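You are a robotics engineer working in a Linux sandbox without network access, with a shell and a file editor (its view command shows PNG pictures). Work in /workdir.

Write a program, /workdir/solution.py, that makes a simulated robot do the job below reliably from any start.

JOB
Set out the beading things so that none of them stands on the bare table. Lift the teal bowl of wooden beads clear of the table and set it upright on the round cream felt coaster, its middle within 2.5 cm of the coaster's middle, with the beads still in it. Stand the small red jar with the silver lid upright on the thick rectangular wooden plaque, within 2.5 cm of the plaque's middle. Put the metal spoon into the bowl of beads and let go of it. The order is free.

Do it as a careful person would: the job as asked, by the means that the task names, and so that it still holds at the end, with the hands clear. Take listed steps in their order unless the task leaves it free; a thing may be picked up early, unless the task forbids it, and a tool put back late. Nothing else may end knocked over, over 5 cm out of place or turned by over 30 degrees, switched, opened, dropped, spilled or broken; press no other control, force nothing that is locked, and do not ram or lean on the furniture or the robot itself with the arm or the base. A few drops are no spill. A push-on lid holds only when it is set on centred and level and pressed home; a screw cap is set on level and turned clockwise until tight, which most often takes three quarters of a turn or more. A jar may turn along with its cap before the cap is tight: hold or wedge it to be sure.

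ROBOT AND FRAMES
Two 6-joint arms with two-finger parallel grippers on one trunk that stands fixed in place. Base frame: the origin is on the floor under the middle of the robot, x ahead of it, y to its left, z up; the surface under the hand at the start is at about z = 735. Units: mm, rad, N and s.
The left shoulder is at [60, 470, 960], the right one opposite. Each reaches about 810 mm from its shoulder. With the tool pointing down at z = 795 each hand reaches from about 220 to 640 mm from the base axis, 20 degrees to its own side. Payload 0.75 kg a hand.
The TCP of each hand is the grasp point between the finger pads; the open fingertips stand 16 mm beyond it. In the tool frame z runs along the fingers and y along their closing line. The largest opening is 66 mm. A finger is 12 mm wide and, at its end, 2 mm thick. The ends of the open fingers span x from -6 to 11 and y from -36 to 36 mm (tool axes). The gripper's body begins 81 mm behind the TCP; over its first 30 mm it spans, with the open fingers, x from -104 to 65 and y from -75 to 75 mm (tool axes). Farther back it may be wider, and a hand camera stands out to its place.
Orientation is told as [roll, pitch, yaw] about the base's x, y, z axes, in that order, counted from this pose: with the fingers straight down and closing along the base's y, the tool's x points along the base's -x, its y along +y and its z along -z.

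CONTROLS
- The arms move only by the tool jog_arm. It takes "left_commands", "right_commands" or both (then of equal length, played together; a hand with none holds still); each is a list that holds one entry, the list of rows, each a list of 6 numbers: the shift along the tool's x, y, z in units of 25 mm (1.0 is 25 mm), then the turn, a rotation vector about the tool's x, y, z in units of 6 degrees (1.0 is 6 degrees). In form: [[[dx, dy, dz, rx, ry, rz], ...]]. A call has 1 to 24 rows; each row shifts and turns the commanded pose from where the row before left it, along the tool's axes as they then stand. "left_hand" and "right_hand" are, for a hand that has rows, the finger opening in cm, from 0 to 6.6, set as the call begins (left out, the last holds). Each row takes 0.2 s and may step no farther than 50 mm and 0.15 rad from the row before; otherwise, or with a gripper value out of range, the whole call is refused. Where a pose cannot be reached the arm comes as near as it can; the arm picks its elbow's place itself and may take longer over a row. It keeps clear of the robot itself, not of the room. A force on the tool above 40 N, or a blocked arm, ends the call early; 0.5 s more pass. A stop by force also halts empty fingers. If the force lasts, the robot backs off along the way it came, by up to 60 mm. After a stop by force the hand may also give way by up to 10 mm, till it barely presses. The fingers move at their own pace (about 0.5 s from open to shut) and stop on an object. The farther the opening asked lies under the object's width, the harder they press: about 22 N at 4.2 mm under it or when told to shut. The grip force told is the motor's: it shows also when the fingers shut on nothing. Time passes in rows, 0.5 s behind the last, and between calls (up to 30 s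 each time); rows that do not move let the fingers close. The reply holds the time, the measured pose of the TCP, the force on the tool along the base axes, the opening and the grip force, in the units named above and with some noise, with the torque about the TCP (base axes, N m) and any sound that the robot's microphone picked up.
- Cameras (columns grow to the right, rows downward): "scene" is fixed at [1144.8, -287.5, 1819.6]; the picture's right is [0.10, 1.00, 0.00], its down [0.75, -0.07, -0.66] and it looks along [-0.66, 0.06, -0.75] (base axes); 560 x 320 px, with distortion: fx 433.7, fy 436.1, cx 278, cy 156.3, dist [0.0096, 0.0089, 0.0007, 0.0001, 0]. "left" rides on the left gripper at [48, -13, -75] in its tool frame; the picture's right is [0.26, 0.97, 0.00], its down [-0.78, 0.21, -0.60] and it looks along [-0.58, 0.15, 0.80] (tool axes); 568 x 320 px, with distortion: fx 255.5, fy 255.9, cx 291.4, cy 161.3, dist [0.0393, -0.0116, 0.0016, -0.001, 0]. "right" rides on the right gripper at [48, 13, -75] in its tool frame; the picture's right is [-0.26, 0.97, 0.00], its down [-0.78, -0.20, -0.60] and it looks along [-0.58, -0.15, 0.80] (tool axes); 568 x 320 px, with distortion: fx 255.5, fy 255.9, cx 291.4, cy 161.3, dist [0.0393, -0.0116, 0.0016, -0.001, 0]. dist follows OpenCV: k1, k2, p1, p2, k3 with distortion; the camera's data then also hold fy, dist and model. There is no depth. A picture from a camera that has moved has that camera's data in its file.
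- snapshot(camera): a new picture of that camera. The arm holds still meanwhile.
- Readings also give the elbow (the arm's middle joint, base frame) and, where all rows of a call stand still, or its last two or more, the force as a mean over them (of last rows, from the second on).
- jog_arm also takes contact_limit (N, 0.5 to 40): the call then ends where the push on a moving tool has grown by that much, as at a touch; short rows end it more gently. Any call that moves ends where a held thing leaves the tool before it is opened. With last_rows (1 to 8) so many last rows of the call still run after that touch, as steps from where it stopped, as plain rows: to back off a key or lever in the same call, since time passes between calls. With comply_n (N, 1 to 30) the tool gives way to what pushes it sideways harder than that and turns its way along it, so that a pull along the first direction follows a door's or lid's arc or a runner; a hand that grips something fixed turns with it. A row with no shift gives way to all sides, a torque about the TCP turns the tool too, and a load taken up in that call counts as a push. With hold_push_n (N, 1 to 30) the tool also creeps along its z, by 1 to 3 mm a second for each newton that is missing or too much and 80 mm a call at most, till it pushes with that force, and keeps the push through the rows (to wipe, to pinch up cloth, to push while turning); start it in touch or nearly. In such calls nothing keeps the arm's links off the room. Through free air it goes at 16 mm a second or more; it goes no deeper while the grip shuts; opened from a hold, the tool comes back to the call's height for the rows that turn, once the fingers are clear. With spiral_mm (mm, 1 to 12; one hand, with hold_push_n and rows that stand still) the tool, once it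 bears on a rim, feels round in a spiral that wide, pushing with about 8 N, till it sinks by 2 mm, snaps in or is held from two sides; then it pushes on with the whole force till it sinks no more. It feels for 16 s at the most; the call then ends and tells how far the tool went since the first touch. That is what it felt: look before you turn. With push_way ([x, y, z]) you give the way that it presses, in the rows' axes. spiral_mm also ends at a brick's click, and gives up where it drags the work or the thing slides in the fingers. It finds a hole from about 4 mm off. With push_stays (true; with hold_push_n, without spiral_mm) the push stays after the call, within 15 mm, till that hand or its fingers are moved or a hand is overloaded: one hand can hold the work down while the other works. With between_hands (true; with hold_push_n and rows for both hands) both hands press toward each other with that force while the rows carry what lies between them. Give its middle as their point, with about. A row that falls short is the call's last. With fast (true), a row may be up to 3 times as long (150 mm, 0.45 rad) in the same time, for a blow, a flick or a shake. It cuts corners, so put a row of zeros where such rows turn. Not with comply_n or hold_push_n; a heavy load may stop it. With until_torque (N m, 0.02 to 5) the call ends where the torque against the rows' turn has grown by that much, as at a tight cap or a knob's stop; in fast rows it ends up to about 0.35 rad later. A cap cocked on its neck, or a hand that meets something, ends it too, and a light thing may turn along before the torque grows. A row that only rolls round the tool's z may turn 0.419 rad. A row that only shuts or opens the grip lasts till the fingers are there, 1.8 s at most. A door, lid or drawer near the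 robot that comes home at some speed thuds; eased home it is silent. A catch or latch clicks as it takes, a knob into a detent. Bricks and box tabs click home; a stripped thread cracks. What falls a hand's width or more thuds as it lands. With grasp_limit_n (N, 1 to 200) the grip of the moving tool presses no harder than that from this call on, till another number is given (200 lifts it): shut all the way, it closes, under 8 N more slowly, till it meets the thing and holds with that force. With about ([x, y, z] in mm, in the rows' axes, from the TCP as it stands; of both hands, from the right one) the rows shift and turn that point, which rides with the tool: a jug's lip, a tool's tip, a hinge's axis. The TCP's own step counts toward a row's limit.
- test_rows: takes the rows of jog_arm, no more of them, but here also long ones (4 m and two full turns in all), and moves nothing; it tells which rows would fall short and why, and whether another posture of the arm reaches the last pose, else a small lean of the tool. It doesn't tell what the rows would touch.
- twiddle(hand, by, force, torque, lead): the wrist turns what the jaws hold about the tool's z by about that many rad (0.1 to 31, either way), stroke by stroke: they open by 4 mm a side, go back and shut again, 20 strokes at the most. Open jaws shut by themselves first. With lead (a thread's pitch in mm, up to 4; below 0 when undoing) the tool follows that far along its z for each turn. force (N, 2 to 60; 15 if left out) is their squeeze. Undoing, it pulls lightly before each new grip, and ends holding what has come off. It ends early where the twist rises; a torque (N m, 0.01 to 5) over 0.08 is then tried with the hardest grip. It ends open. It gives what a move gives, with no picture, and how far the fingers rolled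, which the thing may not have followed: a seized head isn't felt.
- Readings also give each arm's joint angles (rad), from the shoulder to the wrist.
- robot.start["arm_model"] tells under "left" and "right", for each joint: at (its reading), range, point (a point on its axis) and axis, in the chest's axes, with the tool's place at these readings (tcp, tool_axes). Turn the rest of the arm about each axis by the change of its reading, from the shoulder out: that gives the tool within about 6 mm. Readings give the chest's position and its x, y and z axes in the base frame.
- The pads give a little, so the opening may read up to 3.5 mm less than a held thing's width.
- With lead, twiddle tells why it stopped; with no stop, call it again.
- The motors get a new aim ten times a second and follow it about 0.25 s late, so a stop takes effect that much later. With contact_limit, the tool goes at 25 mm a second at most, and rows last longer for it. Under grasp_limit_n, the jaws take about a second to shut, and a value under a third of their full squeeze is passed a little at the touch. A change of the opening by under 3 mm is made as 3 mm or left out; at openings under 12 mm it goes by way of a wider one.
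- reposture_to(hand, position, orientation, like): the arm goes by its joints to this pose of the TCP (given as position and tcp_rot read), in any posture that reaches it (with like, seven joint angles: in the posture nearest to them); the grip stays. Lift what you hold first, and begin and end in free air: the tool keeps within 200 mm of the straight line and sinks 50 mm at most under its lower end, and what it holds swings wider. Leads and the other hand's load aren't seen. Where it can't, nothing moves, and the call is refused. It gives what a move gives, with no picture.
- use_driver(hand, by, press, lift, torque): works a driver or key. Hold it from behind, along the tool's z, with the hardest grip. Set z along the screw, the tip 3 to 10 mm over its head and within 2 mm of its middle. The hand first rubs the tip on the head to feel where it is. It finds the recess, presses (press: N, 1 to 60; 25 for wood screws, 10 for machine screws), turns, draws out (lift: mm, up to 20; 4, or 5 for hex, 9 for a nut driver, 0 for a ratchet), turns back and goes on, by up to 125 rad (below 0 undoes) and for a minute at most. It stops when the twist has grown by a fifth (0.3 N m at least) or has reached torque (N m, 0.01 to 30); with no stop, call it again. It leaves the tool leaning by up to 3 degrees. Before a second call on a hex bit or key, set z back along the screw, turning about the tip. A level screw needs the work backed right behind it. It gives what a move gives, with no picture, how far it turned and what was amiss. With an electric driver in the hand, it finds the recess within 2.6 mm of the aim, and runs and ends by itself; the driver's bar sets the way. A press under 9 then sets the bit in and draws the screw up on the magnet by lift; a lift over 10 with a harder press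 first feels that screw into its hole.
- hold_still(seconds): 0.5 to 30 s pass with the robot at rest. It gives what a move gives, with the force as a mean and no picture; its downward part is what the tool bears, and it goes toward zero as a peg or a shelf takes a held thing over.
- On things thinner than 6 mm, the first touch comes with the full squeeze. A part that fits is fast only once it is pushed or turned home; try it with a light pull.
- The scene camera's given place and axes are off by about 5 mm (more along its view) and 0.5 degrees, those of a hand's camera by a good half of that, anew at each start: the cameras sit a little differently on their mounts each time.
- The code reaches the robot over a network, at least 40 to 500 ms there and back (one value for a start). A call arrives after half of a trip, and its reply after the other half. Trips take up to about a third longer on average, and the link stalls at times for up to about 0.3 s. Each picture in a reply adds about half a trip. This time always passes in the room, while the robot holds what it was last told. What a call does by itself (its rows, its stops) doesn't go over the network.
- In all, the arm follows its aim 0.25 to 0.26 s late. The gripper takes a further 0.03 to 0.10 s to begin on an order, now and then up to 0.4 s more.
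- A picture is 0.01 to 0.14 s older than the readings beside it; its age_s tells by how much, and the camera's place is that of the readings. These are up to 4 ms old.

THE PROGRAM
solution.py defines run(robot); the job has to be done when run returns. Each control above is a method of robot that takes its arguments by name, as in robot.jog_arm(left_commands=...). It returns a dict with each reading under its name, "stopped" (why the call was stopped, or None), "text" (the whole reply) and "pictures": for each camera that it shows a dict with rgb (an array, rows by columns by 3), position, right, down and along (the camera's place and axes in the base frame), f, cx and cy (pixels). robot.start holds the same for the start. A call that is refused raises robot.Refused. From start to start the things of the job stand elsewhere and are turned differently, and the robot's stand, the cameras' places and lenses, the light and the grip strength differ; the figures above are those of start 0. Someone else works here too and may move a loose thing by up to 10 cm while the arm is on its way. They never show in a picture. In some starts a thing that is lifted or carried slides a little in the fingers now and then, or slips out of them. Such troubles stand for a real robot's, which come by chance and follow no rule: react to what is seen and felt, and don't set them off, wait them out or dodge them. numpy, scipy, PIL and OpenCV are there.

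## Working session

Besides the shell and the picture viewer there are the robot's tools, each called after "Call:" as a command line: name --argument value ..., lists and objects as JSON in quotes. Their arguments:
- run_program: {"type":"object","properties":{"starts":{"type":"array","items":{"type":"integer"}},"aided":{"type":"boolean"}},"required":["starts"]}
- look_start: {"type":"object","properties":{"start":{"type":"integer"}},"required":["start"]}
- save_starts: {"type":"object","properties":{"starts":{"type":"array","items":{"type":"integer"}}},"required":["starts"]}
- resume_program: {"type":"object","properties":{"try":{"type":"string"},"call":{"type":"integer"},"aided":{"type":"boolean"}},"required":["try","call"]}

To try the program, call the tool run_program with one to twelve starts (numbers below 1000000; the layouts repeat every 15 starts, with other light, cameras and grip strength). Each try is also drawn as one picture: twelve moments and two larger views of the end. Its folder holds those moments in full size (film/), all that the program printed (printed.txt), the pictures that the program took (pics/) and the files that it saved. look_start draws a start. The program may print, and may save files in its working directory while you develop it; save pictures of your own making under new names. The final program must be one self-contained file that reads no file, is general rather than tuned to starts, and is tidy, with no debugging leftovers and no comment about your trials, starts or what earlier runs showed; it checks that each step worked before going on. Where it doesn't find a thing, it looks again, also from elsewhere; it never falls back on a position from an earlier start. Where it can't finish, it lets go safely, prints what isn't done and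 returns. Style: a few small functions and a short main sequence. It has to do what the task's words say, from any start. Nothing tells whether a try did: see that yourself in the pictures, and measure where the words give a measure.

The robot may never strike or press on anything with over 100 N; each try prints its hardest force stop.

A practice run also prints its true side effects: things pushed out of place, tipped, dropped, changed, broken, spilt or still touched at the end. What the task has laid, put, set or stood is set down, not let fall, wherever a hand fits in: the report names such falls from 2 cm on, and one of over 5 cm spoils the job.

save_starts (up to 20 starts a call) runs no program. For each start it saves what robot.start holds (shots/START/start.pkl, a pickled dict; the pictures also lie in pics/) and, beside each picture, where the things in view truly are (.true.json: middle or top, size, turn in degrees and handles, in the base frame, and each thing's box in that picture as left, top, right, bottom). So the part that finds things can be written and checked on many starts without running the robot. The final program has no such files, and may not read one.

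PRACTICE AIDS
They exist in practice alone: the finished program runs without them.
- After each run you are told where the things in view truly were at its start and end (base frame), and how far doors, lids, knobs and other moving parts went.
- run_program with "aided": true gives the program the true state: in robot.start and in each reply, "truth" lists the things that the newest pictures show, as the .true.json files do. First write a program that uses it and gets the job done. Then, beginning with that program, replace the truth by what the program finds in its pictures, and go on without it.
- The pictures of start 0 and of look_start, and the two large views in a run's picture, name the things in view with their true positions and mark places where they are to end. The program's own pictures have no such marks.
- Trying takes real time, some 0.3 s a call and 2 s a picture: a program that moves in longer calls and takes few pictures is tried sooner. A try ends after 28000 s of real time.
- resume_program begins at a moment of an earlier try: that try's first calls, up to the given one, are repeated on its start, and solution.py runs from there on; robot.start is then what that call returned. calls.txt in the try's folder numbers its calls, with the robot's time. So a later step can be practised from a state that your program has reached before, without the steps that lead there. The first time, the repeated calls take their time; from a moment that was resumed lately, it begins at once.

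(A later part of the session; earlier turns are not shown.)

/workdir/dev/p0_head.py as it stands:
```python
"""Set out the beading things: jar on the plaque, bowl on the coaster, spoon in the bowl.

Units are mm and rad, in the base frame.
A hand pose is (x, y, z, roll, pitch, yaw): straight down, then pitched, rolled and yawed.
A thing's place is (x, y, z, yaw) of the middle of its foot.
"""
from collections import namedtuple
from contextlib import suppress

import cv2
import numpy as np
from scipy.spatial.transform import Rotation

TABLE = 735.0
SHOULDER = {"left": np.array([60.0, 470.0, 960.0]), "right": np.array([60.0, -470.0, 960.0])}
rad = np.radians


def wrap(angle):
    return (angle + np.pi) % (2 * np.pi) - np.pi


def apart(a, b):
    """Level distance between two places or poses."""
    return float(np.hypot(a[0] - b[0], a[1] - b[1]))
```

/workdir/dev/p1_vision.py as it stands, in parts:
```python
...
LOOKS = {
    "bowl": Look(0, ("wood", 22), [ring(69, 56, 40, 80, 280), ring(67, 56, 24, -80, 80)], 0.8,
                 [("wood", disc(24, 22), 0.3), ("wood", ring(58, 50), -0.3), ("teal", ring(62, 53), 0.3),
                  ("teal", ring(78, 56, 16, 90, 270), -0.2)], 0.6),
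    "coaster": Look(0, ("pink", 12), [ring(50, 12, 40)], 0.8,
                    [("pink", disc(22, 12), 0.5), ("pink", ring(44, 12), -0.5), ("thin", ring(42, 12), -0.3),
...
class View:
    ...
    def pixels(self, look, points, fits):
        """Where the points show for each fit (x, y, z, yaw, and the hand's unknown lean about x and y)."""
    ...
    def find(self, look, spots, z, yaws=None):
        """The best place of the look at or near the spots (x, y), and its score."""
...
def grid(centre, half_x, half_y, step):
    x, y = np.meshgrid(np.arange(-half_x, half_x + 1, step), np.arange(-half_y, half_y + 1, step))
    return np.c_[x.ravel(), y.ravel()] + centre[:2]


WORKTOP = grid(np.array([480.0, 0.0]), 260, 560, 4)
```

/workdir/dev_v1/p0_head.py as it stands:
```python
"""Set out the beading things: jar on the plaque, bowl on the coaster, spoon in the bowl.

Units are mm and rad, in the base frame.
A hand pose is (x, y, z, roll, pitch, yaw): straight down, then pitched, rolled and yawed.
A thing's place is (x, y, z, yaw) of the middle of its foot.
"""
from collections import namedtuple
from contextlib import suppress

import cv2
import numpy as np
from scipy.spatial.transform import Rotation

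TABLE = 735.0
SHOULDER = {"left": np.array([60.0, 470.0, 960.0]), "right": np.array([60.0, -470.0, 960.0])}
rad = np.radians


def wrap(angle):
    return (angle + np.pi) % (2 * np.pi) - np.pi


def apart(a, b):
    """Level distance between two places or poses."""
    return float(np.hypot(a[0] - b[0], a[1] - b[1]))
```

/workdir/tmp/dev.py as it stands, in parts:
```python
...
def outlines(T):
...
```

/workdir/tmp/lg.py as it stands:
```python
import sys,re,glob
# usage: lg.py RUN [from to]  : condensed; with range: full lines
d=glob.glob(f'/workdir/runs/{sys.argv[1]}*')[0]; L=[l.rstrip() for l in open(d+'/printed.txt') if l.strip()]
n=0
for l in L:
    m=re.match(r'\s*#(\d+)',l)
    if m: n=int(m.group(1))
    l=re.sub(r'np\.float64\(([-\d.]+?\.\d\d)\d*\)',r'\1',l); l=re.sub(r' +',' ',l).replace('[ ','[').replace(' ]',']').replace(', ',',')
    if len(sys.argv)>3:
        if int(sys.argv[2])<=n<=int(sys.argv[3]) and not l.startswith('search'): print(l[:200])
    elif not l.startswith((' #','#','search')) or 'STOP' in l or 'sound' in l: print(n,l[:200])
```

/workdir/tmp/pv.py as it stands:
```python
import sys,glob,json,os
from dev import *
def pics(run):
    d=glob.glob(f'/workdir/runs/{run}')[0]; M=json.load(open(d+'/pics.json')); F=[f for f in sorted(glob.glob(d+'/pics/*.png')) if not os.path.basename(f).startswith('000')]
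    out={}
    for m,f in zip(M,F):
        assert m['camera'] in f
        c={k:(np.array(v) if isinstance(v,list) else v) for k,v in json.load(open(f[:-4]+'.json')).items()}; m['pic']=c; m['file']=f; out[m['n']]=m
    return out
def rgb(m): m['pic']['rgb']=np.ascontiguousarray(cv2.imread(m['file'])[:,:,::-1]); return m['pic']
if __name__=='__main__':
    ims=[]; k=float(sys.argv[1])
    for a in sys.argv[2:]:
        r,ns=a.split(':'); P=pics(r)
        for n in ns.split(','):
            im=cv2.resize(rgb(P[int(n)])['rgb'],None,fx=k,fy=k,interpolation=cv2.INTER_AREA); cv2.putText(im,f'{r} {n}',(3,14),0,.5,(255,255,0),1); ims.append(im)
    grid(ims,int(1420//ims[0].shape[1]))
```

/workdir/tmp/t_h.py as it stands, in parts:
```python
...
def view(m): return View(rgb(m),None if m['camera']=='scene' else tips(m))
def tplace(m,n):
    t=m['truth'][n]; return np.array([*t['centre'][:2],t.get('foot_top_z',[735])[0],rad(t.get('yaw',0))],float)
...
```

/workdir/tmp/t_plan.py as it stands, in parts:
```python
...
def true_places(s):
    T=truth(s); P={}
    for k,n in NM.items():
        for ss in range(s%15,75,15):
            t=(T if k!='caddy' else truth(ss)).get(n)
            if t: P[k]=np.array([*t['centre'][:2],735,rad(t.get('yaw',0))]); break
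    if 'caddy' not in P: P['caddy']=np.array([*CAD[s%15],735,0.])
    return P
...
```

Call:
run_program --starts '[3,4,22,14]' --aided true

```text
start 3: the program ran to its end; ended at 923 s after 606 calls; force stops 0; side effects: none; picture: runs/012_start3/film.png
truly, at the start (base frame, mm): wood bead bowl middle [340.0, 50.0, 763.0], turned -146.0 degrees; wool coaster middle [312.0, -185.0, 741.0], turned -180.0 degrees; bead jar middle [419.0, -302.0, 768.0], turned 38.0 degrees; wooden plaque middle [583.0, -27.0, 743.0], turned 16.0 degrees; bead spoon middle [530.0, 110.0, 742.0], turned 148.0 degrees; black caddy cup middle [587.0, 297.0, 827.0], turned -90.0 degrees; felt pen middle [585.0, 382.0, 860.0], turned -90.0 degrees; black caddy cup middle [693.0, 268.0, 827.0], turned -90.0 degrees; turning tool caddy basket middle [654.0, 335.0, 804.0], turned to -0.0 degrees (shut 0.0, open 360.0)
truly, at the end (base frame, mm): wood bead bowl middle [340.0, 50.0, 763.0], turned -146.0 degrees; wool coaster middle [312.0, -185.0, 741.0], turned -180.0 degrees; bead jar middle [504.0, -112.0, 768.0], turned -82.0 degrees; wooden plaque middle [583.0, -27.0, 743.0], turned 16.0 degrees; bead spoon middle [530.0, 110.0, 742.0], turned 148.0 degrees; felt pen middle [585.0, 382.0, 860.0], turned -90.0 degrees; felt pen middle [595.0, 434.0, 860.0], turned -91.0 degrees; felt pen middle [637.0, 372.0, 860.0], turned -91.0 degrees; felt pen middle [646.0, 424.0, 860.0], turned -90.0 degrees; black caddy cup middle [616.0, 403.0, 827.0], turned -90.0 degrees; black caddy cup middle [587.0, 297.0, 827.0], turned -90.0 degrees; felt pen middle [691.0, 353.0, 860.0], turned -90.0 degrees; felt pen middle [701.0, 405.0, 860.0], turned -91.0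 degrees; turning tool caddy basket middle [654.0, 335.0, 804.0], turned to -0.0 degrees (shut 0.0, open 360.0)
truly, parts that move: turning tool caddy basket turns from 0 (shut) to 360 (open) degrees: -0 at the start, -0 to -0 on the way, -0 at the end
3.4 29.4] z 0.0 tyaw -146.0
search coaster [ 355.14 -157.11  735.      0.1 ] 0.94  err [43.1 27.9] z 0.0 tyaw -180.0
search spoon [571.83 140.62 735.     2.6 ] 1.37  err [41.8 30.6] z 0.0 tyaw 148.0
plan jar right 8.1 [ 5.74  0.   41.14] [  0.  -22.5   0.   60.    0. ] [ 500. -100.  735.    0.] off [44.93 33.31  0.  ] 
  #603 r t916.7 n16 [514.8, -142.4, 889.2] [  0 -22  59] F [-16.7, -9.8, -0.8] w 65.6 0.0  
#604 snap scene {'bowl': (340, 50, 763, 0), 'coaster': (312, -185, 741, 0), 'jar': (504, -112, 768, 0), 'plaque': (583, -27, 743, 0), 'spoon': (530, 110, 742, 0)}
search plaque [628.39   4.52 735.     0.29] 1.22  err [45.4 31.5] z 0.0 tyaw 16.0
search jar [548.5  -82.93 735.     0.1 ] 1.02  err [44.5 29.1] z 0.0 tyaw -82.0
#605 snap right 
sight jar [541.07 -61.   735.49  -0.07] 0.26  err [37.1 51. ] z 0.5 tyaw -82.0
Trying again: the jar is not where it should be
  #606 r t922.9 n16 [337.3, -444.5, 1065.5] [  1 -25  20] F [12.4, 0.8, 4.0] w 65.6 0.1  
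Not done: jar, bowl, spoon

start 4: the program ran to its end; ended at 335 s after 242 calls; force stops 0; side effects: none; picture: runs/012_start4/film.png
truly, at the start (base frame, mm): wood bead bowl middle [298.0, -53.0, 763.0], turned 6.0 degrees; wool coaster middle [305.0, -221.0, 741.0], turned -180.0 degrees; bead jar middle [387.0, -343.0, 768.0], turned 24.0 degrees; wooden plaque middle [587.0, -216.0, 743.0], turned -100.0 degrees; bead spoon middle [560.0, 134.0, 742.0], turned -131.0 degrees; chipboard picture postcard middle [580.0, -560.0, 736.0], turned -90.0 degrees; black caddy cup middle [537.0, 297.0, 827.0], turned -90.0 degrees; black caddy cup middle [643.0, 268.0, 827.0], turned -90.0 degrees; felt pen middle [535.0, 382.0, 860.0], turned -90.0 degrees; chipboard postcard middle [520.0, -720.0, 736.0], turned -90.0 degrees; felt pen middle [587.0, 372.0, 860.0], turned -91.0 degrees; turning tool caddy basket middle [604.0, 335.0, 804.0], turned to -0.0 degrees (shut 0.0, open 360.0); paint bottle middle [750.0, 45.0, 784.0], turned -140.0 degrees
truly, at the end (base frame, mm): wood bead bowl middle [301.0, -229.0, 775.0], turned -32.0 degrees; wool coaster middle [305.0, -221.0, 741.0], turned -180.0 degrees; bead jar middle [586.0, -218.0, 784.0], turned 69.0 degrees; wooden plaque middle [587.0, -216.0, 743.0], turned -100.0 degrees; bead spoon middle [275.0, -234.0, 791.0], turned 28.0 degrees; felt pen middle [535.0, 382.0, 860.0], turned -90.0 degrees; felt pen middle [545.0, 434.0, 860.0], turned -91.0 degrees; felt pen middle [587.0, 372.0, 860.0], turned -91.0 degrees; felt pen middle [596.0, 424.0, 860.0], turned -90.0 degrees; black caddy cup middle [566.0, 403.0, 827.0], turned -90.0 degrees; black caddy cup middle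 [537.0, 297.0, 827.0], turned -90.0 degrees; felt pen middle [651.0, 405.0, 860.0], turned -91.0 degrees; felt pen middle [641.0, 353.0, 860.0], turned -90.0 degrees; turning tool caddy basket middle [604.0, 335.0, 804.0], turned to 0.0 degrees (shut 0.0, open 360.0); chipboard picture postcard middle [580.0, -560.0, 736.0], turned -90.0 degrees; felt pen middle [703.0, 395.0, 860.0], turned -90.0 degrees
truly, parts that move: turning tool caddy basket turns from 0 (shut) to 360 (open) degrees: -0 at the start, -0 to -0 on the way, 0 at the end
864.3] [16 -1 44] F [12.6, 5.3, -2.9] w 65.8 0.0  
  #236 r t318.1 n16 [328.4, -446.7, 1071.3] [  1 -26  20] F [8.9, 1.6, 1.1] w 65.8 0.0  
#237 snap scene {'bowl': (301, -229, 775, 0), 'coaster': (305, -221, 741, 0), 'jar': (586, -218, 784, 0), 'plaque': (587, -216, 743, 0), 'spoon': (275, -234, 791, 24)}
search plaque [ 589.84 -219.89  735.      1.39] 0.9  err [ 2.8 -3.9] z 0.0 tyaw -100.0
search jar [ 587.91 -221.41  751.     -0.24] 0.74  err [ 1.9 -3.4] z 0.0 tyaw 69.0
search bowl [ 301.8  -231.17  747.     -0.16] 0.95  err [ 0.8 -2.2] z 0.0 tyaw -32.0
search coaster None 0.0 
  #238 r t323.0 n16 [314.1, -328.1, 1007.3] [ -3 -10  27] F [-5.5, -5.8, -3.1] w 65.8 0.0  
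  #239 r t326.9 n16 [249.5, -219.5, 899.7] [-17   0  30] F [-4.1, -10.7, 0.0] w 65.8 0.1  
#240 snap right 
peek [ 5.88 11.51 -1.51  0.42] 0.6 
  #241 r t331.1 n16 [317.4, -323.3, 1000.9] [-4 -8 27] F [8.9, 7.6, 2.1] w 65.8 0.1  
  #242 r t335.0 n16 [333.9, -443.8, 1066.0] [  1 -24  20] F [9.5, 1.9, 6.0] w 65.8 0.0

start 22: the program ran to its end; ended at 379 s after 299 calls; force stops 0; side effects: none; picture: runs/012_start22/film.png
truly, at the start (base frame, mm): wood bead bowl middle [389.0, 100.0, 763.0], turned -157.0 degrees; wool coaster middle [371.0, -93.0, 741.0], turned 80.0 degrees; bead jar middle [384.0, -213.0, 768.0], turned -56.0 degrees; wooden plaque middle [604.0, -260.0, 743.0], turned -117.0 degrees; bead spoon middle [639.0, -87.0, 742.0], turned -151.0 degrees; black caddy cup middle [637.0, 297.0, 827.0], turned -90.0 degrees; felt pen middle [635.0, 382.0, 860.0], turned -90.0 degrees
truly, at the end (base frame, mm): wood bead bowl middle [376.0, -90.0, 775.0], turned 149.0 degrees; wool coaster middle [371.0, -93.0, 741.0], turned 80.0 degrees; bead jar middle [603.0, -258.0, 784.0], turned -114.0 degrees; wooden plaque middle [604.0, -260.0, 743.0], turned -117.0 degrees; bead spoon middle [349.0, -86.0, 792.0], turned -20.0 degrees; felt pen middle [635.0, 382.0, 860.0], turned -90.0 degrees; felt pen middle [687.0, 372.0, 860.0], turned -91.0 degrees; black caddy cup middle [666.0, 403.0, 827.0], turned -90.0 degrees; black caddy cup middle [637.0, 297.0, 827.0], turned -90.0 degrees
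truly, parts that move: turning tool caddy basket turns from 0 (shut) to 360 (open) degrees: -0 at the start, -0 to -0 on the way, -0 at the end
 r t362.4 n4 [345.1, -83.2, 853.4] [  0  22 -15] F [10.9, 10.8, -3.5] w 65.9 0.1  
  #294 r t366.3 n16 [388.2, -286.1, 986.9] [17 -1  1] F [12.5, 4.7, 2.1] w 65.9 0.1  
  #295 r t370.1 n16 [329.1, -449.9, 1074.6] [  2 -26  19] F [9.9, 1.1, 4.5] w 65.9 0.0  
#296 snap scene {'bowl': (376, -90, 775, 0), 'coaster': (371, -93, 741, 0), 'jar': (603, -258, 784, 0), 'plaque': (604, -260, 743, 0), 'spoon': (349, -86, 792, 24)}
search plaque [ 610.48 -260.13  735.      1.03] 0.99  err [ 6.5 -0.1] z 0.0 tyaw -117.0
search jar [ 606.3  -262.78  751.      0.21] 0.88  err [ 3.3 -4.8] z 0.0 tyaw -114.0
search bowl [378.81 -91.34 747.     0.26] 0.89  err [ 2.8 -1.3] z 0.0 tyaw 149.0
search coaster [ 273.04 -224.14  735.     -0.18] 0.13  err [ -98.  -131.1] z 0.0 tyaw 80.0
  #297 r t375.1 n16 [361.0, -147.8, 899.2] [15  0 30] F [-10.8, -9.0, -0.7] w 65.9 0.1  
#298 snap right 
peek [ 7.52 -3.08 -2.3   6.08] 0.8 
  #299 r t379.3 n16 [329.6, -444.2, 1066.6] [  1 -25  20] F [9.3, 1.2, 4.5] w 65.9 0.1

start 14: the program ran to its end; ended at 433 s after 310 calls; force stops 0; side effects: none; picture: runs/012_start14/film.png
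truly, at the start (base frame, mm): wood bead bowl middle [264.0, 133.0, 763.0], turned -110.0 degrees; wool coaster middle [342.0, -192.0, 741.0], turned 86.0 degrees; bead jar middle [377.0, -299.0, 768.0], turned 57.0 degrees; wooden plaque middle [585.0, -165.0, 743.0], turned -115.0 degrees; bead spoon middle [593.0, -9.0, 742.0], turned 139.0 degrees; black caddy cup middle [537.0, 297.0, 827.0], turned -90.0 degrees; felt pen middle [535.0, 382.0, 860.0], turned -90.0 degrees; black caddy cup middle [643.0, 268.0, 827.0], turned -90.0 degrees; felt pen middle [587.0, 373.0, 860.0], turned -90.0 degrees; turning tool caddy basket middle [604.0, 336.0, 804.0], turned to -0.0 degrees (shut 0.0, open 360.0); felt pen middle [641.0, 353.0, 860.0], turned -90.0 degrees; felt pen middle [544.0, 434.0, 860.0], turned -90.0 degrees; black caddy cup middle [565.0, 403.0, 827.0], turned -90.0 degrees
truly, at the end (base frame, mm): wood bead bowl middle [349.0, -205.0, 775.0], turned -87.0 degrees; wool coaster middle [342.0, -192.0, 741.0], turned 86.0 degrees; bead jar middle [587.0, -170.0, 784.0], turned 26.0 degrees; wooden plaque middle [585.0, -165.0, 743.0], turned -115.0 degrees; bead spoon middle [349.0, -176.0, 793.0], turned -62.0 degrees; felt pen middle [535.0, 382.0, 860.0], turned -90.0 degrees; felt pen middle [544.0, 434.0, 860.0], turned -90.0 degrees; felt pen middle [587.0, 373.0, 860.0], turned -90.0 degrees; felt pen middle [596.0, 424.0, 860.0], turned -90.0 degrees; black caddy cup middle [565.0, 403.0, 827.0], turned -90.0 degrees; black caddy cup middle [537.0, 297.0, 827.0], turned -90.0 degrees; felt pen middle [651.0, 405.0, 860.0], turned -90.0 degrees; felt pen middle [641.0, 353.0, 860.0], turned -90.0 degrees; turning tool caddy basket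 middle [604.0, 336.0, 804.0], turned to -0.0 degrees (shut 0.0, open 360.0); black caddy cup middle [672.0, 374.0, 827.0], turned -90.0 degrees; chipboard picture postcard middle [580.0, -560.0, 736.0], turned -90.0 degrees
truly, parts that move: turning tool caddy basket turns from 0 (shut) to 360 (open) degrees: -0 at the start, -0 to -0 on the way, -0 at the end
329.7, -446.1, 1075.4] [  1 -26  19] F [10.0, 0.9, 6.4] w 65.8 0.0  
#305 snap scene {'bowl': (349, -205, 775, 0), 'coaster': (342, -192, 741, 0), 'jar': (587, -170, 784, 0), 'plaque': (585, -165, 743, 0), 'spoon': (349, -176, 793, 24)}
search plaque [ 577.14 -165.11  735.      1.12] 1.09  err [-7.9 -0.1] z 0.0 tyaw -115.0
search jar [ 578.36 -173.76  751.      0.01] 0.56  err [-8.6 -3.8] z 0.0 tyaw 26.0
search bowl [ 345.16 -206.19  747.      0.36] 0.95  err [-3.8 -1.2] z 0.0 tyaw -87.0
search coaster [ 201.44 -285.47  735.      0.08] 0.2  err [-140.6  -93.5] z 0.0 tyaw 86.0
  #306 r t420.9 n16 [335.7, -328.0, 1008.7] [ -4 -10  27] F [-9.0, -6.1, -5.8] w 65.8 0.0  
  #307 r t424.8 n16 [291.4, -201.3, 899.4] [-17   0  30] F [-6.3, -10.0, 1.6] w 65.8 0.1  
#308 snap right 
peek [ 18.24 -20.45  -0.09   5.08] 0.57 
  #309 r t428.9 n16 [338.1, -321.1, 998.2] [-5 -9 27] F [10.6, 8.1, 3.3] w 65.8 0.0  
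  #310 r t432.7 n16 [331.3, -441.5, 1065.3] [  1 -24  20] F [8.8, 1.2, 6.4] w 65.8 0.0
```

```bash
cd /workdir; python tmp/lg.py 012_start3 | cut -c1-170 | head -50; python tmp/lg.py 012_start14 | cut -c1-170
```

```text
17 sight plaque [628.3 4.29 733.38 0.36] 0.8 err [45.3 31.3] z -1.6 tyaw 16.0
18 plan jar right 6.6 [3.88 0. 40.51] [0. -15. 0. 330. 30.] [500. -100. 735. 0.] off [44.93 33.31 0.]
22 sight jar [424.56 -291.64 734.17 -0.16] 0.9 err [5.6 10.4] z -0.8 tyaw 38.0
25 sight jar [420.13 -289.83 735.48 -0.05] 1.02 err [1.1 12.2] z 0.5 tyaw 38.0
47 lower [17.9 15.8 13. 10.2 7.5 4.1 1.] [6.1 6.3 5.6 6.4 5.9] 6.0 21
47 grasp jar [423.49 -291.77 775.51 0. -0.26 -0.52] [0.41 -0.03 0.99 0. -0. -0.]
67 lower [17. 10.7 9. 7.2 3.7 2.7 2.8] [3.9 4.2 4.1 6.8 8.9] 4.15 14
67 put jar [503.36 -98.06 775.51 0. -0.26 0.52] [0.74 1.26 2.79 0. -0.01 -0.]
84 sight jar [502.03 -96.44 737.54 -0.16] 1.05 err [4. 13.6] z 2.5 tyaw 100.0
86 plan jar right 7.6 [5.74 0. 41.14] [0. -22.5 0. 45. 0.] [500. -100. 735. 0.] off [44.93 33.31 0.]
89 sight jar [531.89 -53.77 735.04 -0.24] 0.28 err [33.9 56.2] z 0.0 tyaw 100.0
89 Trying again: the jar is not where it should be
91 plan jar right 7.9 [5.74 0. 41.14] [0. -22.5 0. 45. 0.] [500. -100. 735. 0.] off [44.93 33.31 0.]
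94 sight jar [533.01 -51.67 734.52 -0.14] 0.27 err [35. 58.3] z -0.5 tyaw 100.0
94 Trying again: the jar is not where it should be
96 plan jar right 8.6 [5.74 0. 41.14] [0. -22.5 0. 30. 0.] [500. -100. 735. 0.] off [44.93 33.31 0.]
99 sight jar [501.1 -96.47 737.72 0.] 0.48 err [3.1 13.5] z 2.7 tyaw 100.0
104 sight jar [498.57 -95.79 740.47 -0.08] 1.1 err [0.6 14.2] z 5.5 tyaw 100.0
126 lower [18.7 18.6 15.9 13.4 8.3 6.2 1.5] [4.4 5.6 3.1 5.7 5.2] 4.95 20
126 grasp jar [503.54 -92.92 776.14 0. -0.39 0.52] [-2.84 -0.48 1.46 -0. 0.01 0.]
146 lower [20. 16.9 13.2 7.9 3.5 2.1 1.7] [4.5 2.8 3.2 3.4 6.3] 4.4 15
146 put jar [505.74 -100. 776.14 0. -0.39 -0.] [0.46 0.9 1.66 0. -0. 0.]
163 sight jar [503.53 -95.77 737.71 0.14] 1.11 err [1.5 17.2] z 2.7 tyaw 70.0
166 plan jar right 7.7 [5.74 0. 41.14] [0. -22.5 0. 30. 0.] [500. -100. 735. 0.] off [44.93 33.31 0.]
169 sight jar [505.09 -99.25 736.79 -0.09] 0.47 err [3.1 13.7] z 1.8 tyaw 70.0
173 sight jar [502.6 -98.38 739.83 0.02] 1.11 err [0.6 14.6] z 4.8 tyaw 70.0
197 lower [17.2 14.1 12.8 8. 5.8 1.6 -2.2] [5. 5.1 6. 5.9 4.7] 4.9 22
197 grasp jar [507.57 -95.51 776.14 0. -0.39 0.52] [-1.07 -0.99 -2.24 0. 0.01 -0.]
219 lower [11.6 9.5 6.8 3.3 0.4 -2.2 -2.1] [5.4 4.7 4.6 6.8 10.7] 4.6 17
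219 put jar [505.74 -100. 776.14 0. -0.39 -0.] [0.46 -0.3 -2.14 0. -0. 0.]
237 sight jar [503.83 -98.6 737.66 -0.06] 1.13 err [1.8 17.4] z 2.7 tyaw 38.0
240 plan jar right 8.2 [5.74 0. 41.14] [0. -22.5 0. 15. 0.] [500. -100. 735. 0.] off [44.93 33.31 0.]
243 sight jar [503.88 -101.22 737.41 0.05] 0.48 err [1.9 14.8] z 2.4 tyaw 38.0
245 sight jar [501.56 -99.41 739.61 -0.06] 1.14 err [-0.4 16.6] z 4.6 tyaw 38.0
268 lower [19.7 17.1 14.1 12.1 9.6 5.5 0.6] [4.3 6. 6.2 5.2 5.5] 5.2 22
268 grasp jar [507.1 -97.93 776.14 0. -0.39 0.26] [-0.5 -1.57 0.56 -0.01 0. -0.]
290 lower [12.2 7.6 3.8 3.4 0.9 0.7 0.3] [4.2 3.2 4.9 6.2 9.2] 4.0 17
290 put jar [505.74 -100. 776.14 0. -0.39 -0.] [2.26 1.2 0.26 0. -0.01 0.]
308 sight jar [504.15 -96.32 738.11 0.06] 1.12 err [1.2 16.7] z 3.1 tyaw 24.0
311 plan jar right 8.4 [5.74 0. 41.14] [0. -22.5 0. 60. 0.] [500. -100. 735. 0.] off [44.93 33.31 0.]
314 sight jar [539.62 -62.33 735.74 0.21] 0.26 err [36.6 50.7] z 0.7 tyaw 24.0
314 Trying again: the jar is not where it should be
316 plan jar right 8.9 [5.74 0. 41.14] [0. -22.5 0. 30. 0.] [500. -100. 735. 0.] off [44.93 33.31 0.]
319 sight jar [505.8 -100.14 738.37 -0.05] 0.45 err [2.8 12.9] z 3.4 tyaw 24.0
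322 sight jar [502.81 -99.43 741.05 0.05] 1.08 err [-0.2 13.6] z 6.0 tyaw 24.0
344 lower [21.8 18.6 12.3 8.2 4.6 2.3 1.1] [3.9 4.3 3.7 4.9 5.2] 4.8 21
344 grasp jar [507.78 -96.56 776.14 0. -0.39 0.52] [0.72 0.86 1.06 0. -0.01 -0.]
365 lower [13.5 12.2 9.2 6.5 1.3 1.3 0.6] [5.2 4.2 3.9 7.1 9.5] 4.2 16
365 put jar [505.74 -100. 776.14 0. -0.39 -0.] [0.96 -1.3 0.56 0. -0. -0.01]
383 sight jar [501.89 -98.8 738.21 -0.02] 1.08 err [1.9 17.2] z 3.2 tyaw -7.0
16 sight plaque [587.59 -162.73 734.86 1.08] 1.11 err [2.6 2.3] z -0.1 tyaw -115.0
16 plan jar right 2.0 [7.5 0. 42.01] [0. -30. 0. 75. 45.] None off [5.86 5.8 0.]
21 sight jar [378.19 -292.97 726.03 0.05] 0.65 err [1.2 6.] z -9.0 tyaw 57.0
24 sight jar [377.7 -293.78 728.4 -0.22] 1.0 err [0.7 5.2] z -6.6 tyaw 57.0
45 lower [18.4 15.4 12.5 9.4 5.2 2.1 -1.2] [5.4 5.1 5.3 5.6 6.4] 5.05 20
45 grasp jar [379.64 -286.54 777.01 0. -0.52 1.31] [-2.54 -0.66 -1.21 0.01 0. -0.]
66 lower [13.8 10.4 9.5 7.5 2.7 1. 1.] [3.2 3.1 4. 5.6 6.2] 4.0 16
66 put jar [592.89 -157.43 793.01 0. -0.52 0.79] [2.21 0.63 0.99 -0. -0.01 -0.]
81 sight jar [593.81 -163.58 746.99 -0.11] 0.84 err [6.8 6.4] z -4.0 tyaw 26.0
85 sight coaster [343.26 -197.19 732.04 0.02] 0.8 err [1.3 -5.2] z -3.0 tyaw 86.0
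85 plan bowl right 0.9 [0. -64. 43.] [16. 0. 0. 0. 15.] None off [0.7 0.08 0.]
88 sight bowl [265.61 137.07 731.79 0.15] 1.05 err [1.6 4.1] z -3.2 tyaw -110.0
90 sight bowl [269.54 137.09 730.14 -0.15] 0.86 err [5.5 4.1] z -4.9 tyaw -110.0
120 lower [16.9 14.3 10.3 9.8 7.4 2.1 -1.7] [3.8 2.9 4.8 3.1 3.8] 3.8 28
120 grasp bowl [269.54 73.09 778. 0.28 0. -0.] [0.06 -0.99 -1.7 -0.01 0.01 -0.]
147 lower [10.1 6.2 3.4 -1. -2.9 -5.2 -6.3] [3.1 2.7 3.9 8.7 13.2] 3.1500000000000004 21
147 put bowl [359.82 -259.01 790. 0.28 0. 0.26] [0.28 -0.19 -6.3 0. -0. -0.]
162 sight bowl [340.42 -198.73 742.36 -0.01] 0.84 err [2.4 0.3] z -4.6 tyaw -96.0
168 sight bowl [335.61 -196.29 743.55 0.21] 0.86 err [-2.4 2.7] z -3.5 tyaw -96.0
168 plan spoon right 21.3 [8.5 10.16 12.11] [-40. 9. 0. 139.67 270.] None off [-4.11 2.52 0.]
172 sight spoon [595.15 0.59 734.5 2.31] 1.29 err [2.2 9.6] z -0.5 tyaw 139.0
174 sight spoon [589.78 12.92 730.39 2.29] 1.15 err [-3.2 21.9] z -4.6 tyaw 139.0
184 lower [30.4 31.8 29.5 27. 26.6 26.4 26.3] [5.5 4.1 8. 5.9 7.9] 5.5 9
184 grasp spoon [576.53 12.62 747.11 -0.7 0.16 2.29] [0.27 3.88 26.29 -0.01 -0. 0.01]
184 Trying again: the fingers have landed on the spoon
208 sight bowl [333.42 -197.64 740.04 0.16] 0.95 err [-4.6 1.4] z -7.0 tyaw -96.0
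208 plan spoon right 21.3 [6. 10.28 12.26] [-40. 0. 0. 139.67 270.] None off [-6.3 1.17 0.]
212 sight spoon [588. 5.03 733.47 2.33] 1.28 err [-4. 15.] z 1.5 tyaw 139.0
214 sight spoon [588.75 4.61 731.78 2.34] 1.1 err [-3.2 14.6] z -0.2 tyaw 139.0
222 lower [37. 33.6 30.6 27.5 28. 26.4 25.3] [7.1 5. 4.7 4.3 6.7] 5.0 7
222 grasp spoon [577.2 1.73 747.26 -0.7 0. 2.34] [2. 2.07 25.34 -0.01 -0.01 -0.01]
222 Trying again: the fingers have landed on the spoon
245 sight bowl [334.95 -196.89 743.12 -0.05] 0.92 err [-3. 2.1] z -3.9 tyaw -96.0
245 plan spoon right 22.5 [8.5 10.16 12.11] [-40. 9. 0. 139.67 270.] None off [-4.77 1.92 0.]
249 sight spoon [597.63 0.57 734.69 2.36] 1.26 err [2.6 8.6] z 3.7 tyaw 139.0
251 sight spoon [594.95 5.17 732.26 2.36] 1.09 err [-0. 13.2] z 1.3 tyaw 139.0
265 lower [20. 15.9 17.3 12.9 12.9 13. 12.9] [4.6 8.9 10.1 7.7 11.3] 6.3 13
265 grasp spoon [581.76 3.95 747.11 -0.7 0.16 2.36] [1.34 2.35 12.89 -0.01 0. 0.01]
289 lower [11.6 7.7 4. 1.3 -0. -1.5 -3.2] [5.1 6.8 7.7 8.5 11.1] 5.0 16
289 put spoon [345.11 -184.31 793.04 -0.64 0.64 -1.27] [2.19 0.91 -3.24 0.01 0.01 0.]
308 peek [18.24 -20.45 -0.09 5.08] 0.57
```

```bash
cd /workdir/tmp; python lg.py 012_start3 12 18; cat > t_fit.py <<'E'
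from t_h import *
# usage: t_fit.py RUN:n:name[:reach] ...   draws truth (green) and fit (yellow)
ims=[]
for a in sys.argv[1:]:
    r,n,name,*rest=a.split(':'); m=pics(r)[int(n)]; v=view(m); look=LOOKS[name]
    p=tplace(m,name if name!='handle' else 'bowl'); 
    if name=='handle': p[3]=tplace(m,'spoon')[3]
    if name=='spoon': p[2]=735
    reach=int(rest[0]) if rest else 42
    yaws=p[3]+rad(np.arange(-15,16,5)) if look.period and name!='handle' else None
    f,sc=v.find(look,grid(p,reach,reach,3),p[2],yaws); im=v.camera['rgb'].copy()
    for q,col in ((p,(0,255,0)),(f,(255,255,0))):
        if q is None: continue
        for o in look.outlines:
            for u in v.pixels(look,o,np.r_[q,0,0][None])[0]: cv2.circle(im,(int(u[0]),int(u[1])),1,col,-1)
    cv2.putText(im,f'{r[4:]} {n} {sc:.2f} {np.round(f-p,1) if f is not None else ""}',(3,312),0,.5,(255,255,0),1); ims.append(im)
dev.grid(ims,2)
E
python t_fit.py 012_start3:17:plaque 012_start3:89:jar:20 012_start14:16:plaque 012_start14:174:spoon
```

```text
 #12 l t35.5 n16 [364.0,315.8,1086.9] [-5 -8 -20] F [11.8,-6.7,8.1] w 65.6 0.0
 #13 l t39.6 n16 [331.9,443.8,1070.5] [-1 -25 -20] F [10.0,-1.6,7.9] w 65.6 0.0
#14 snap scene {'bowl': (340,50,763,0),'coaster': (312,-185,741,0),'jar': (419,-302,768,0),'plaque': (583,-27,743,0),'spoon': (530,110,742,0)}
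#15 snap left
 #16 r t51.5 n20 [541.5,-74.3,855.1] [-1 -45 46] F [-14.7,-10.9,4.8] w 66.0 0.1
#17 snap right
sight plaque [628.3 4.29 733.38 0.36] 0.8 err [45.3 31.3] z -1.6 tyaw 16.0
 #18 r t57.3 n20 [331.2,-446.7,1064.5] [1 -25 20] F [11.4,0.3,7.0] w 66.0 0.0
plan jar right 6.6 [3.88 0. 40.51] [0. -15. 0. 330. 30.] [500. -100. 735. 0.] off [44.93 33.31 0.]
```

View /workdir/tmp/m.png

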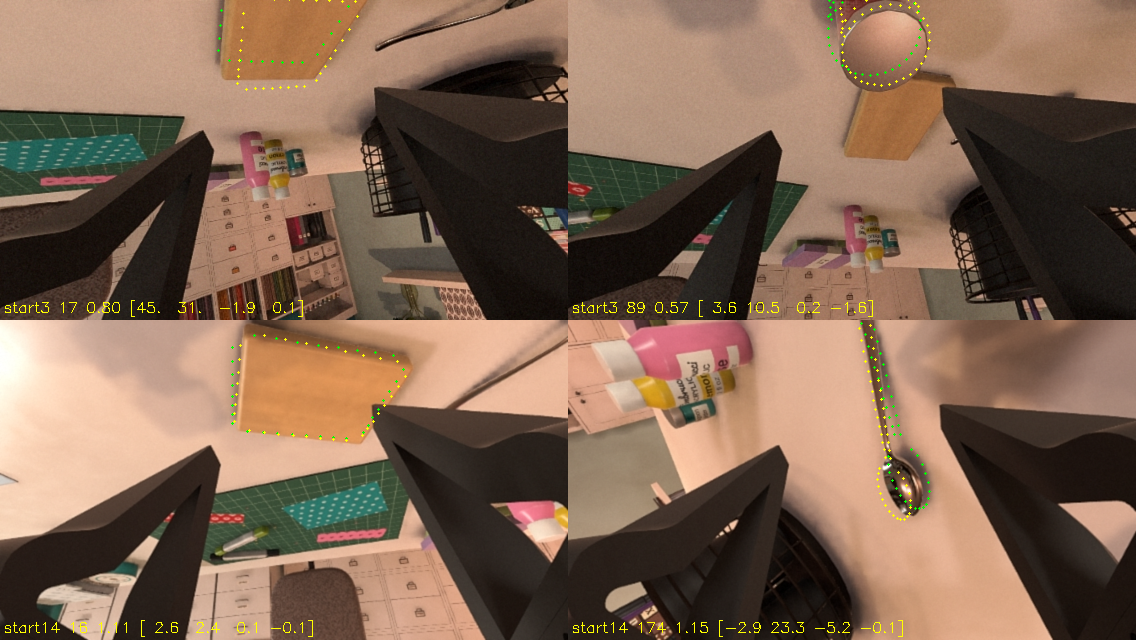

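```bash
cd /workdir/tmp; cat > t_look.py <<'E'
from t_h import *
from t_plan import true_places
ims=[]
for s in (3,4,22,14):
    P=pics(f'012_start{s}'); T=true_places(s)
    for m in [m for m in P.values() if m['camera']!='scene'][:3]:
        v=view(m); f,sc=v.find(LOOKS['caddy'],WORKTOP[::3],TABLE)
        t=tplace(m,'caddy') if 'caddy' in m['truth'] else T['caddy']
        print(s,m['camera'],t[:2],None if f is None else np.round(f[:2]-t[:2]),round(sc,2),{n:(np.round(g[0][:2]-T[n][:2]).tolist(),round(g[1],2)) for n in ('plaque','jar','bowl','coaster','spoon') for g in [v.find(LOOKS[n],WORKTOP,TABLE)] if g[1]>.45})
        im=v.camera['rgb'].copy()
        if f is not None and sc>.4:
            for q in v.pixels(LOOKS['caddy'],LOOKS['caddy'].outlines[0],np.r_[f,0,0][None])[0]: cv2.circle(im,(int(q[0]),int(q[1])),2,(255,255,0),-1)
        ims.append(cv2.resize(im,None,fx=.75,fy=.75,interpolation=cv2.INTER_AREA))
dev.grid(ims,3)
E
python t_look.py
```

```text
3 left [654. 335.] [8. 8.] 0.81 {'plaque': ([25.0, -61.0], 0.53), 'spoon': ([28.0, -38.0], 1.18)}
3 left [654. 335.] [-26.  21.] 0.26 {'plaque': ([25.0, -15.0], 1.15), 'spoon': ([22.0, -35.0], 1.31)}
3 left [654. 335.] [-33.  24.] 0.65 {'plaque': ([-21.0, 11.0], 1.27), 'bowl': ([-10.0, 2.0], 0.86), 'coaster': ([1.0, -12.0], 0.67), 'spoon': ([-10.0, 8.0], 1.31)}
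4 left [604. 335.] [ 10. -13.] 0.74 {'plaque': ([-72.0, 80.0], 0.65), 'spoon': ([14.0, -250.0], 0.97)}
4 left [604. 335.] [-4.  6.] 0.5 {'plaque': ([-72.0, 74.0], 0.67), 'coaster': ([371.0, -23.0], 0.46), 'spoon': ([187.0, 356.0], 0.98)}
4 left [604. 335.] [ 14. -12.] 0.85 {'plaque': ([-289.0, 175.0], 0.47), 'bowl': ([-2.0, -3.0], 0.79), 'coaster': ([-18.0, 30.0], 0.5), 'spoon': ([5.0, -5.0], 1.37)}
22 left [704. 335.] [ 15. -12.] 0.75 {'plaque': ([-2.0, 2.0], 0.52), 'spoon': ([-65.0, -88.0], 0.93)}
22 left [704. 335.] [-55. -60.] 0.24 {'plaque': ([11.0, 1.0], 0.65), 'spoon': ([-7.0, -161.0], 1.07)}
22 left [704. 335.] [ -9. -18.] 0.57 {'plaque': ([-207.0, 359.0], 0.57), 'bowl': ([-12.0, -16.0], 1.06), 'coaster': ([-19.0, -15.0], 0.76), 'spoon': ([-308.0, 26.0], 0.7)}
14 left [604. 336.] [41. -6.] 0.77 {'plaque': ([63.0, -88.0], 0.72), 'spoon': ([20.0, -241.0], 1.08)}
14 left [604. 336.] [ 34. -38.] 0.52 {'plaque': ([61.0, -64.0], 0.9), 'spoon': ([40.0, -61.0], 1.33)}
14 left [604. 336.] [-9. -1.] 0.86 {'plaque': ([159.0, 279.0], 0.52), 'coaster': ([4.0, -39.0], 0.61), 'spoon': ([-4.0, -19.0], 1.42)}
```

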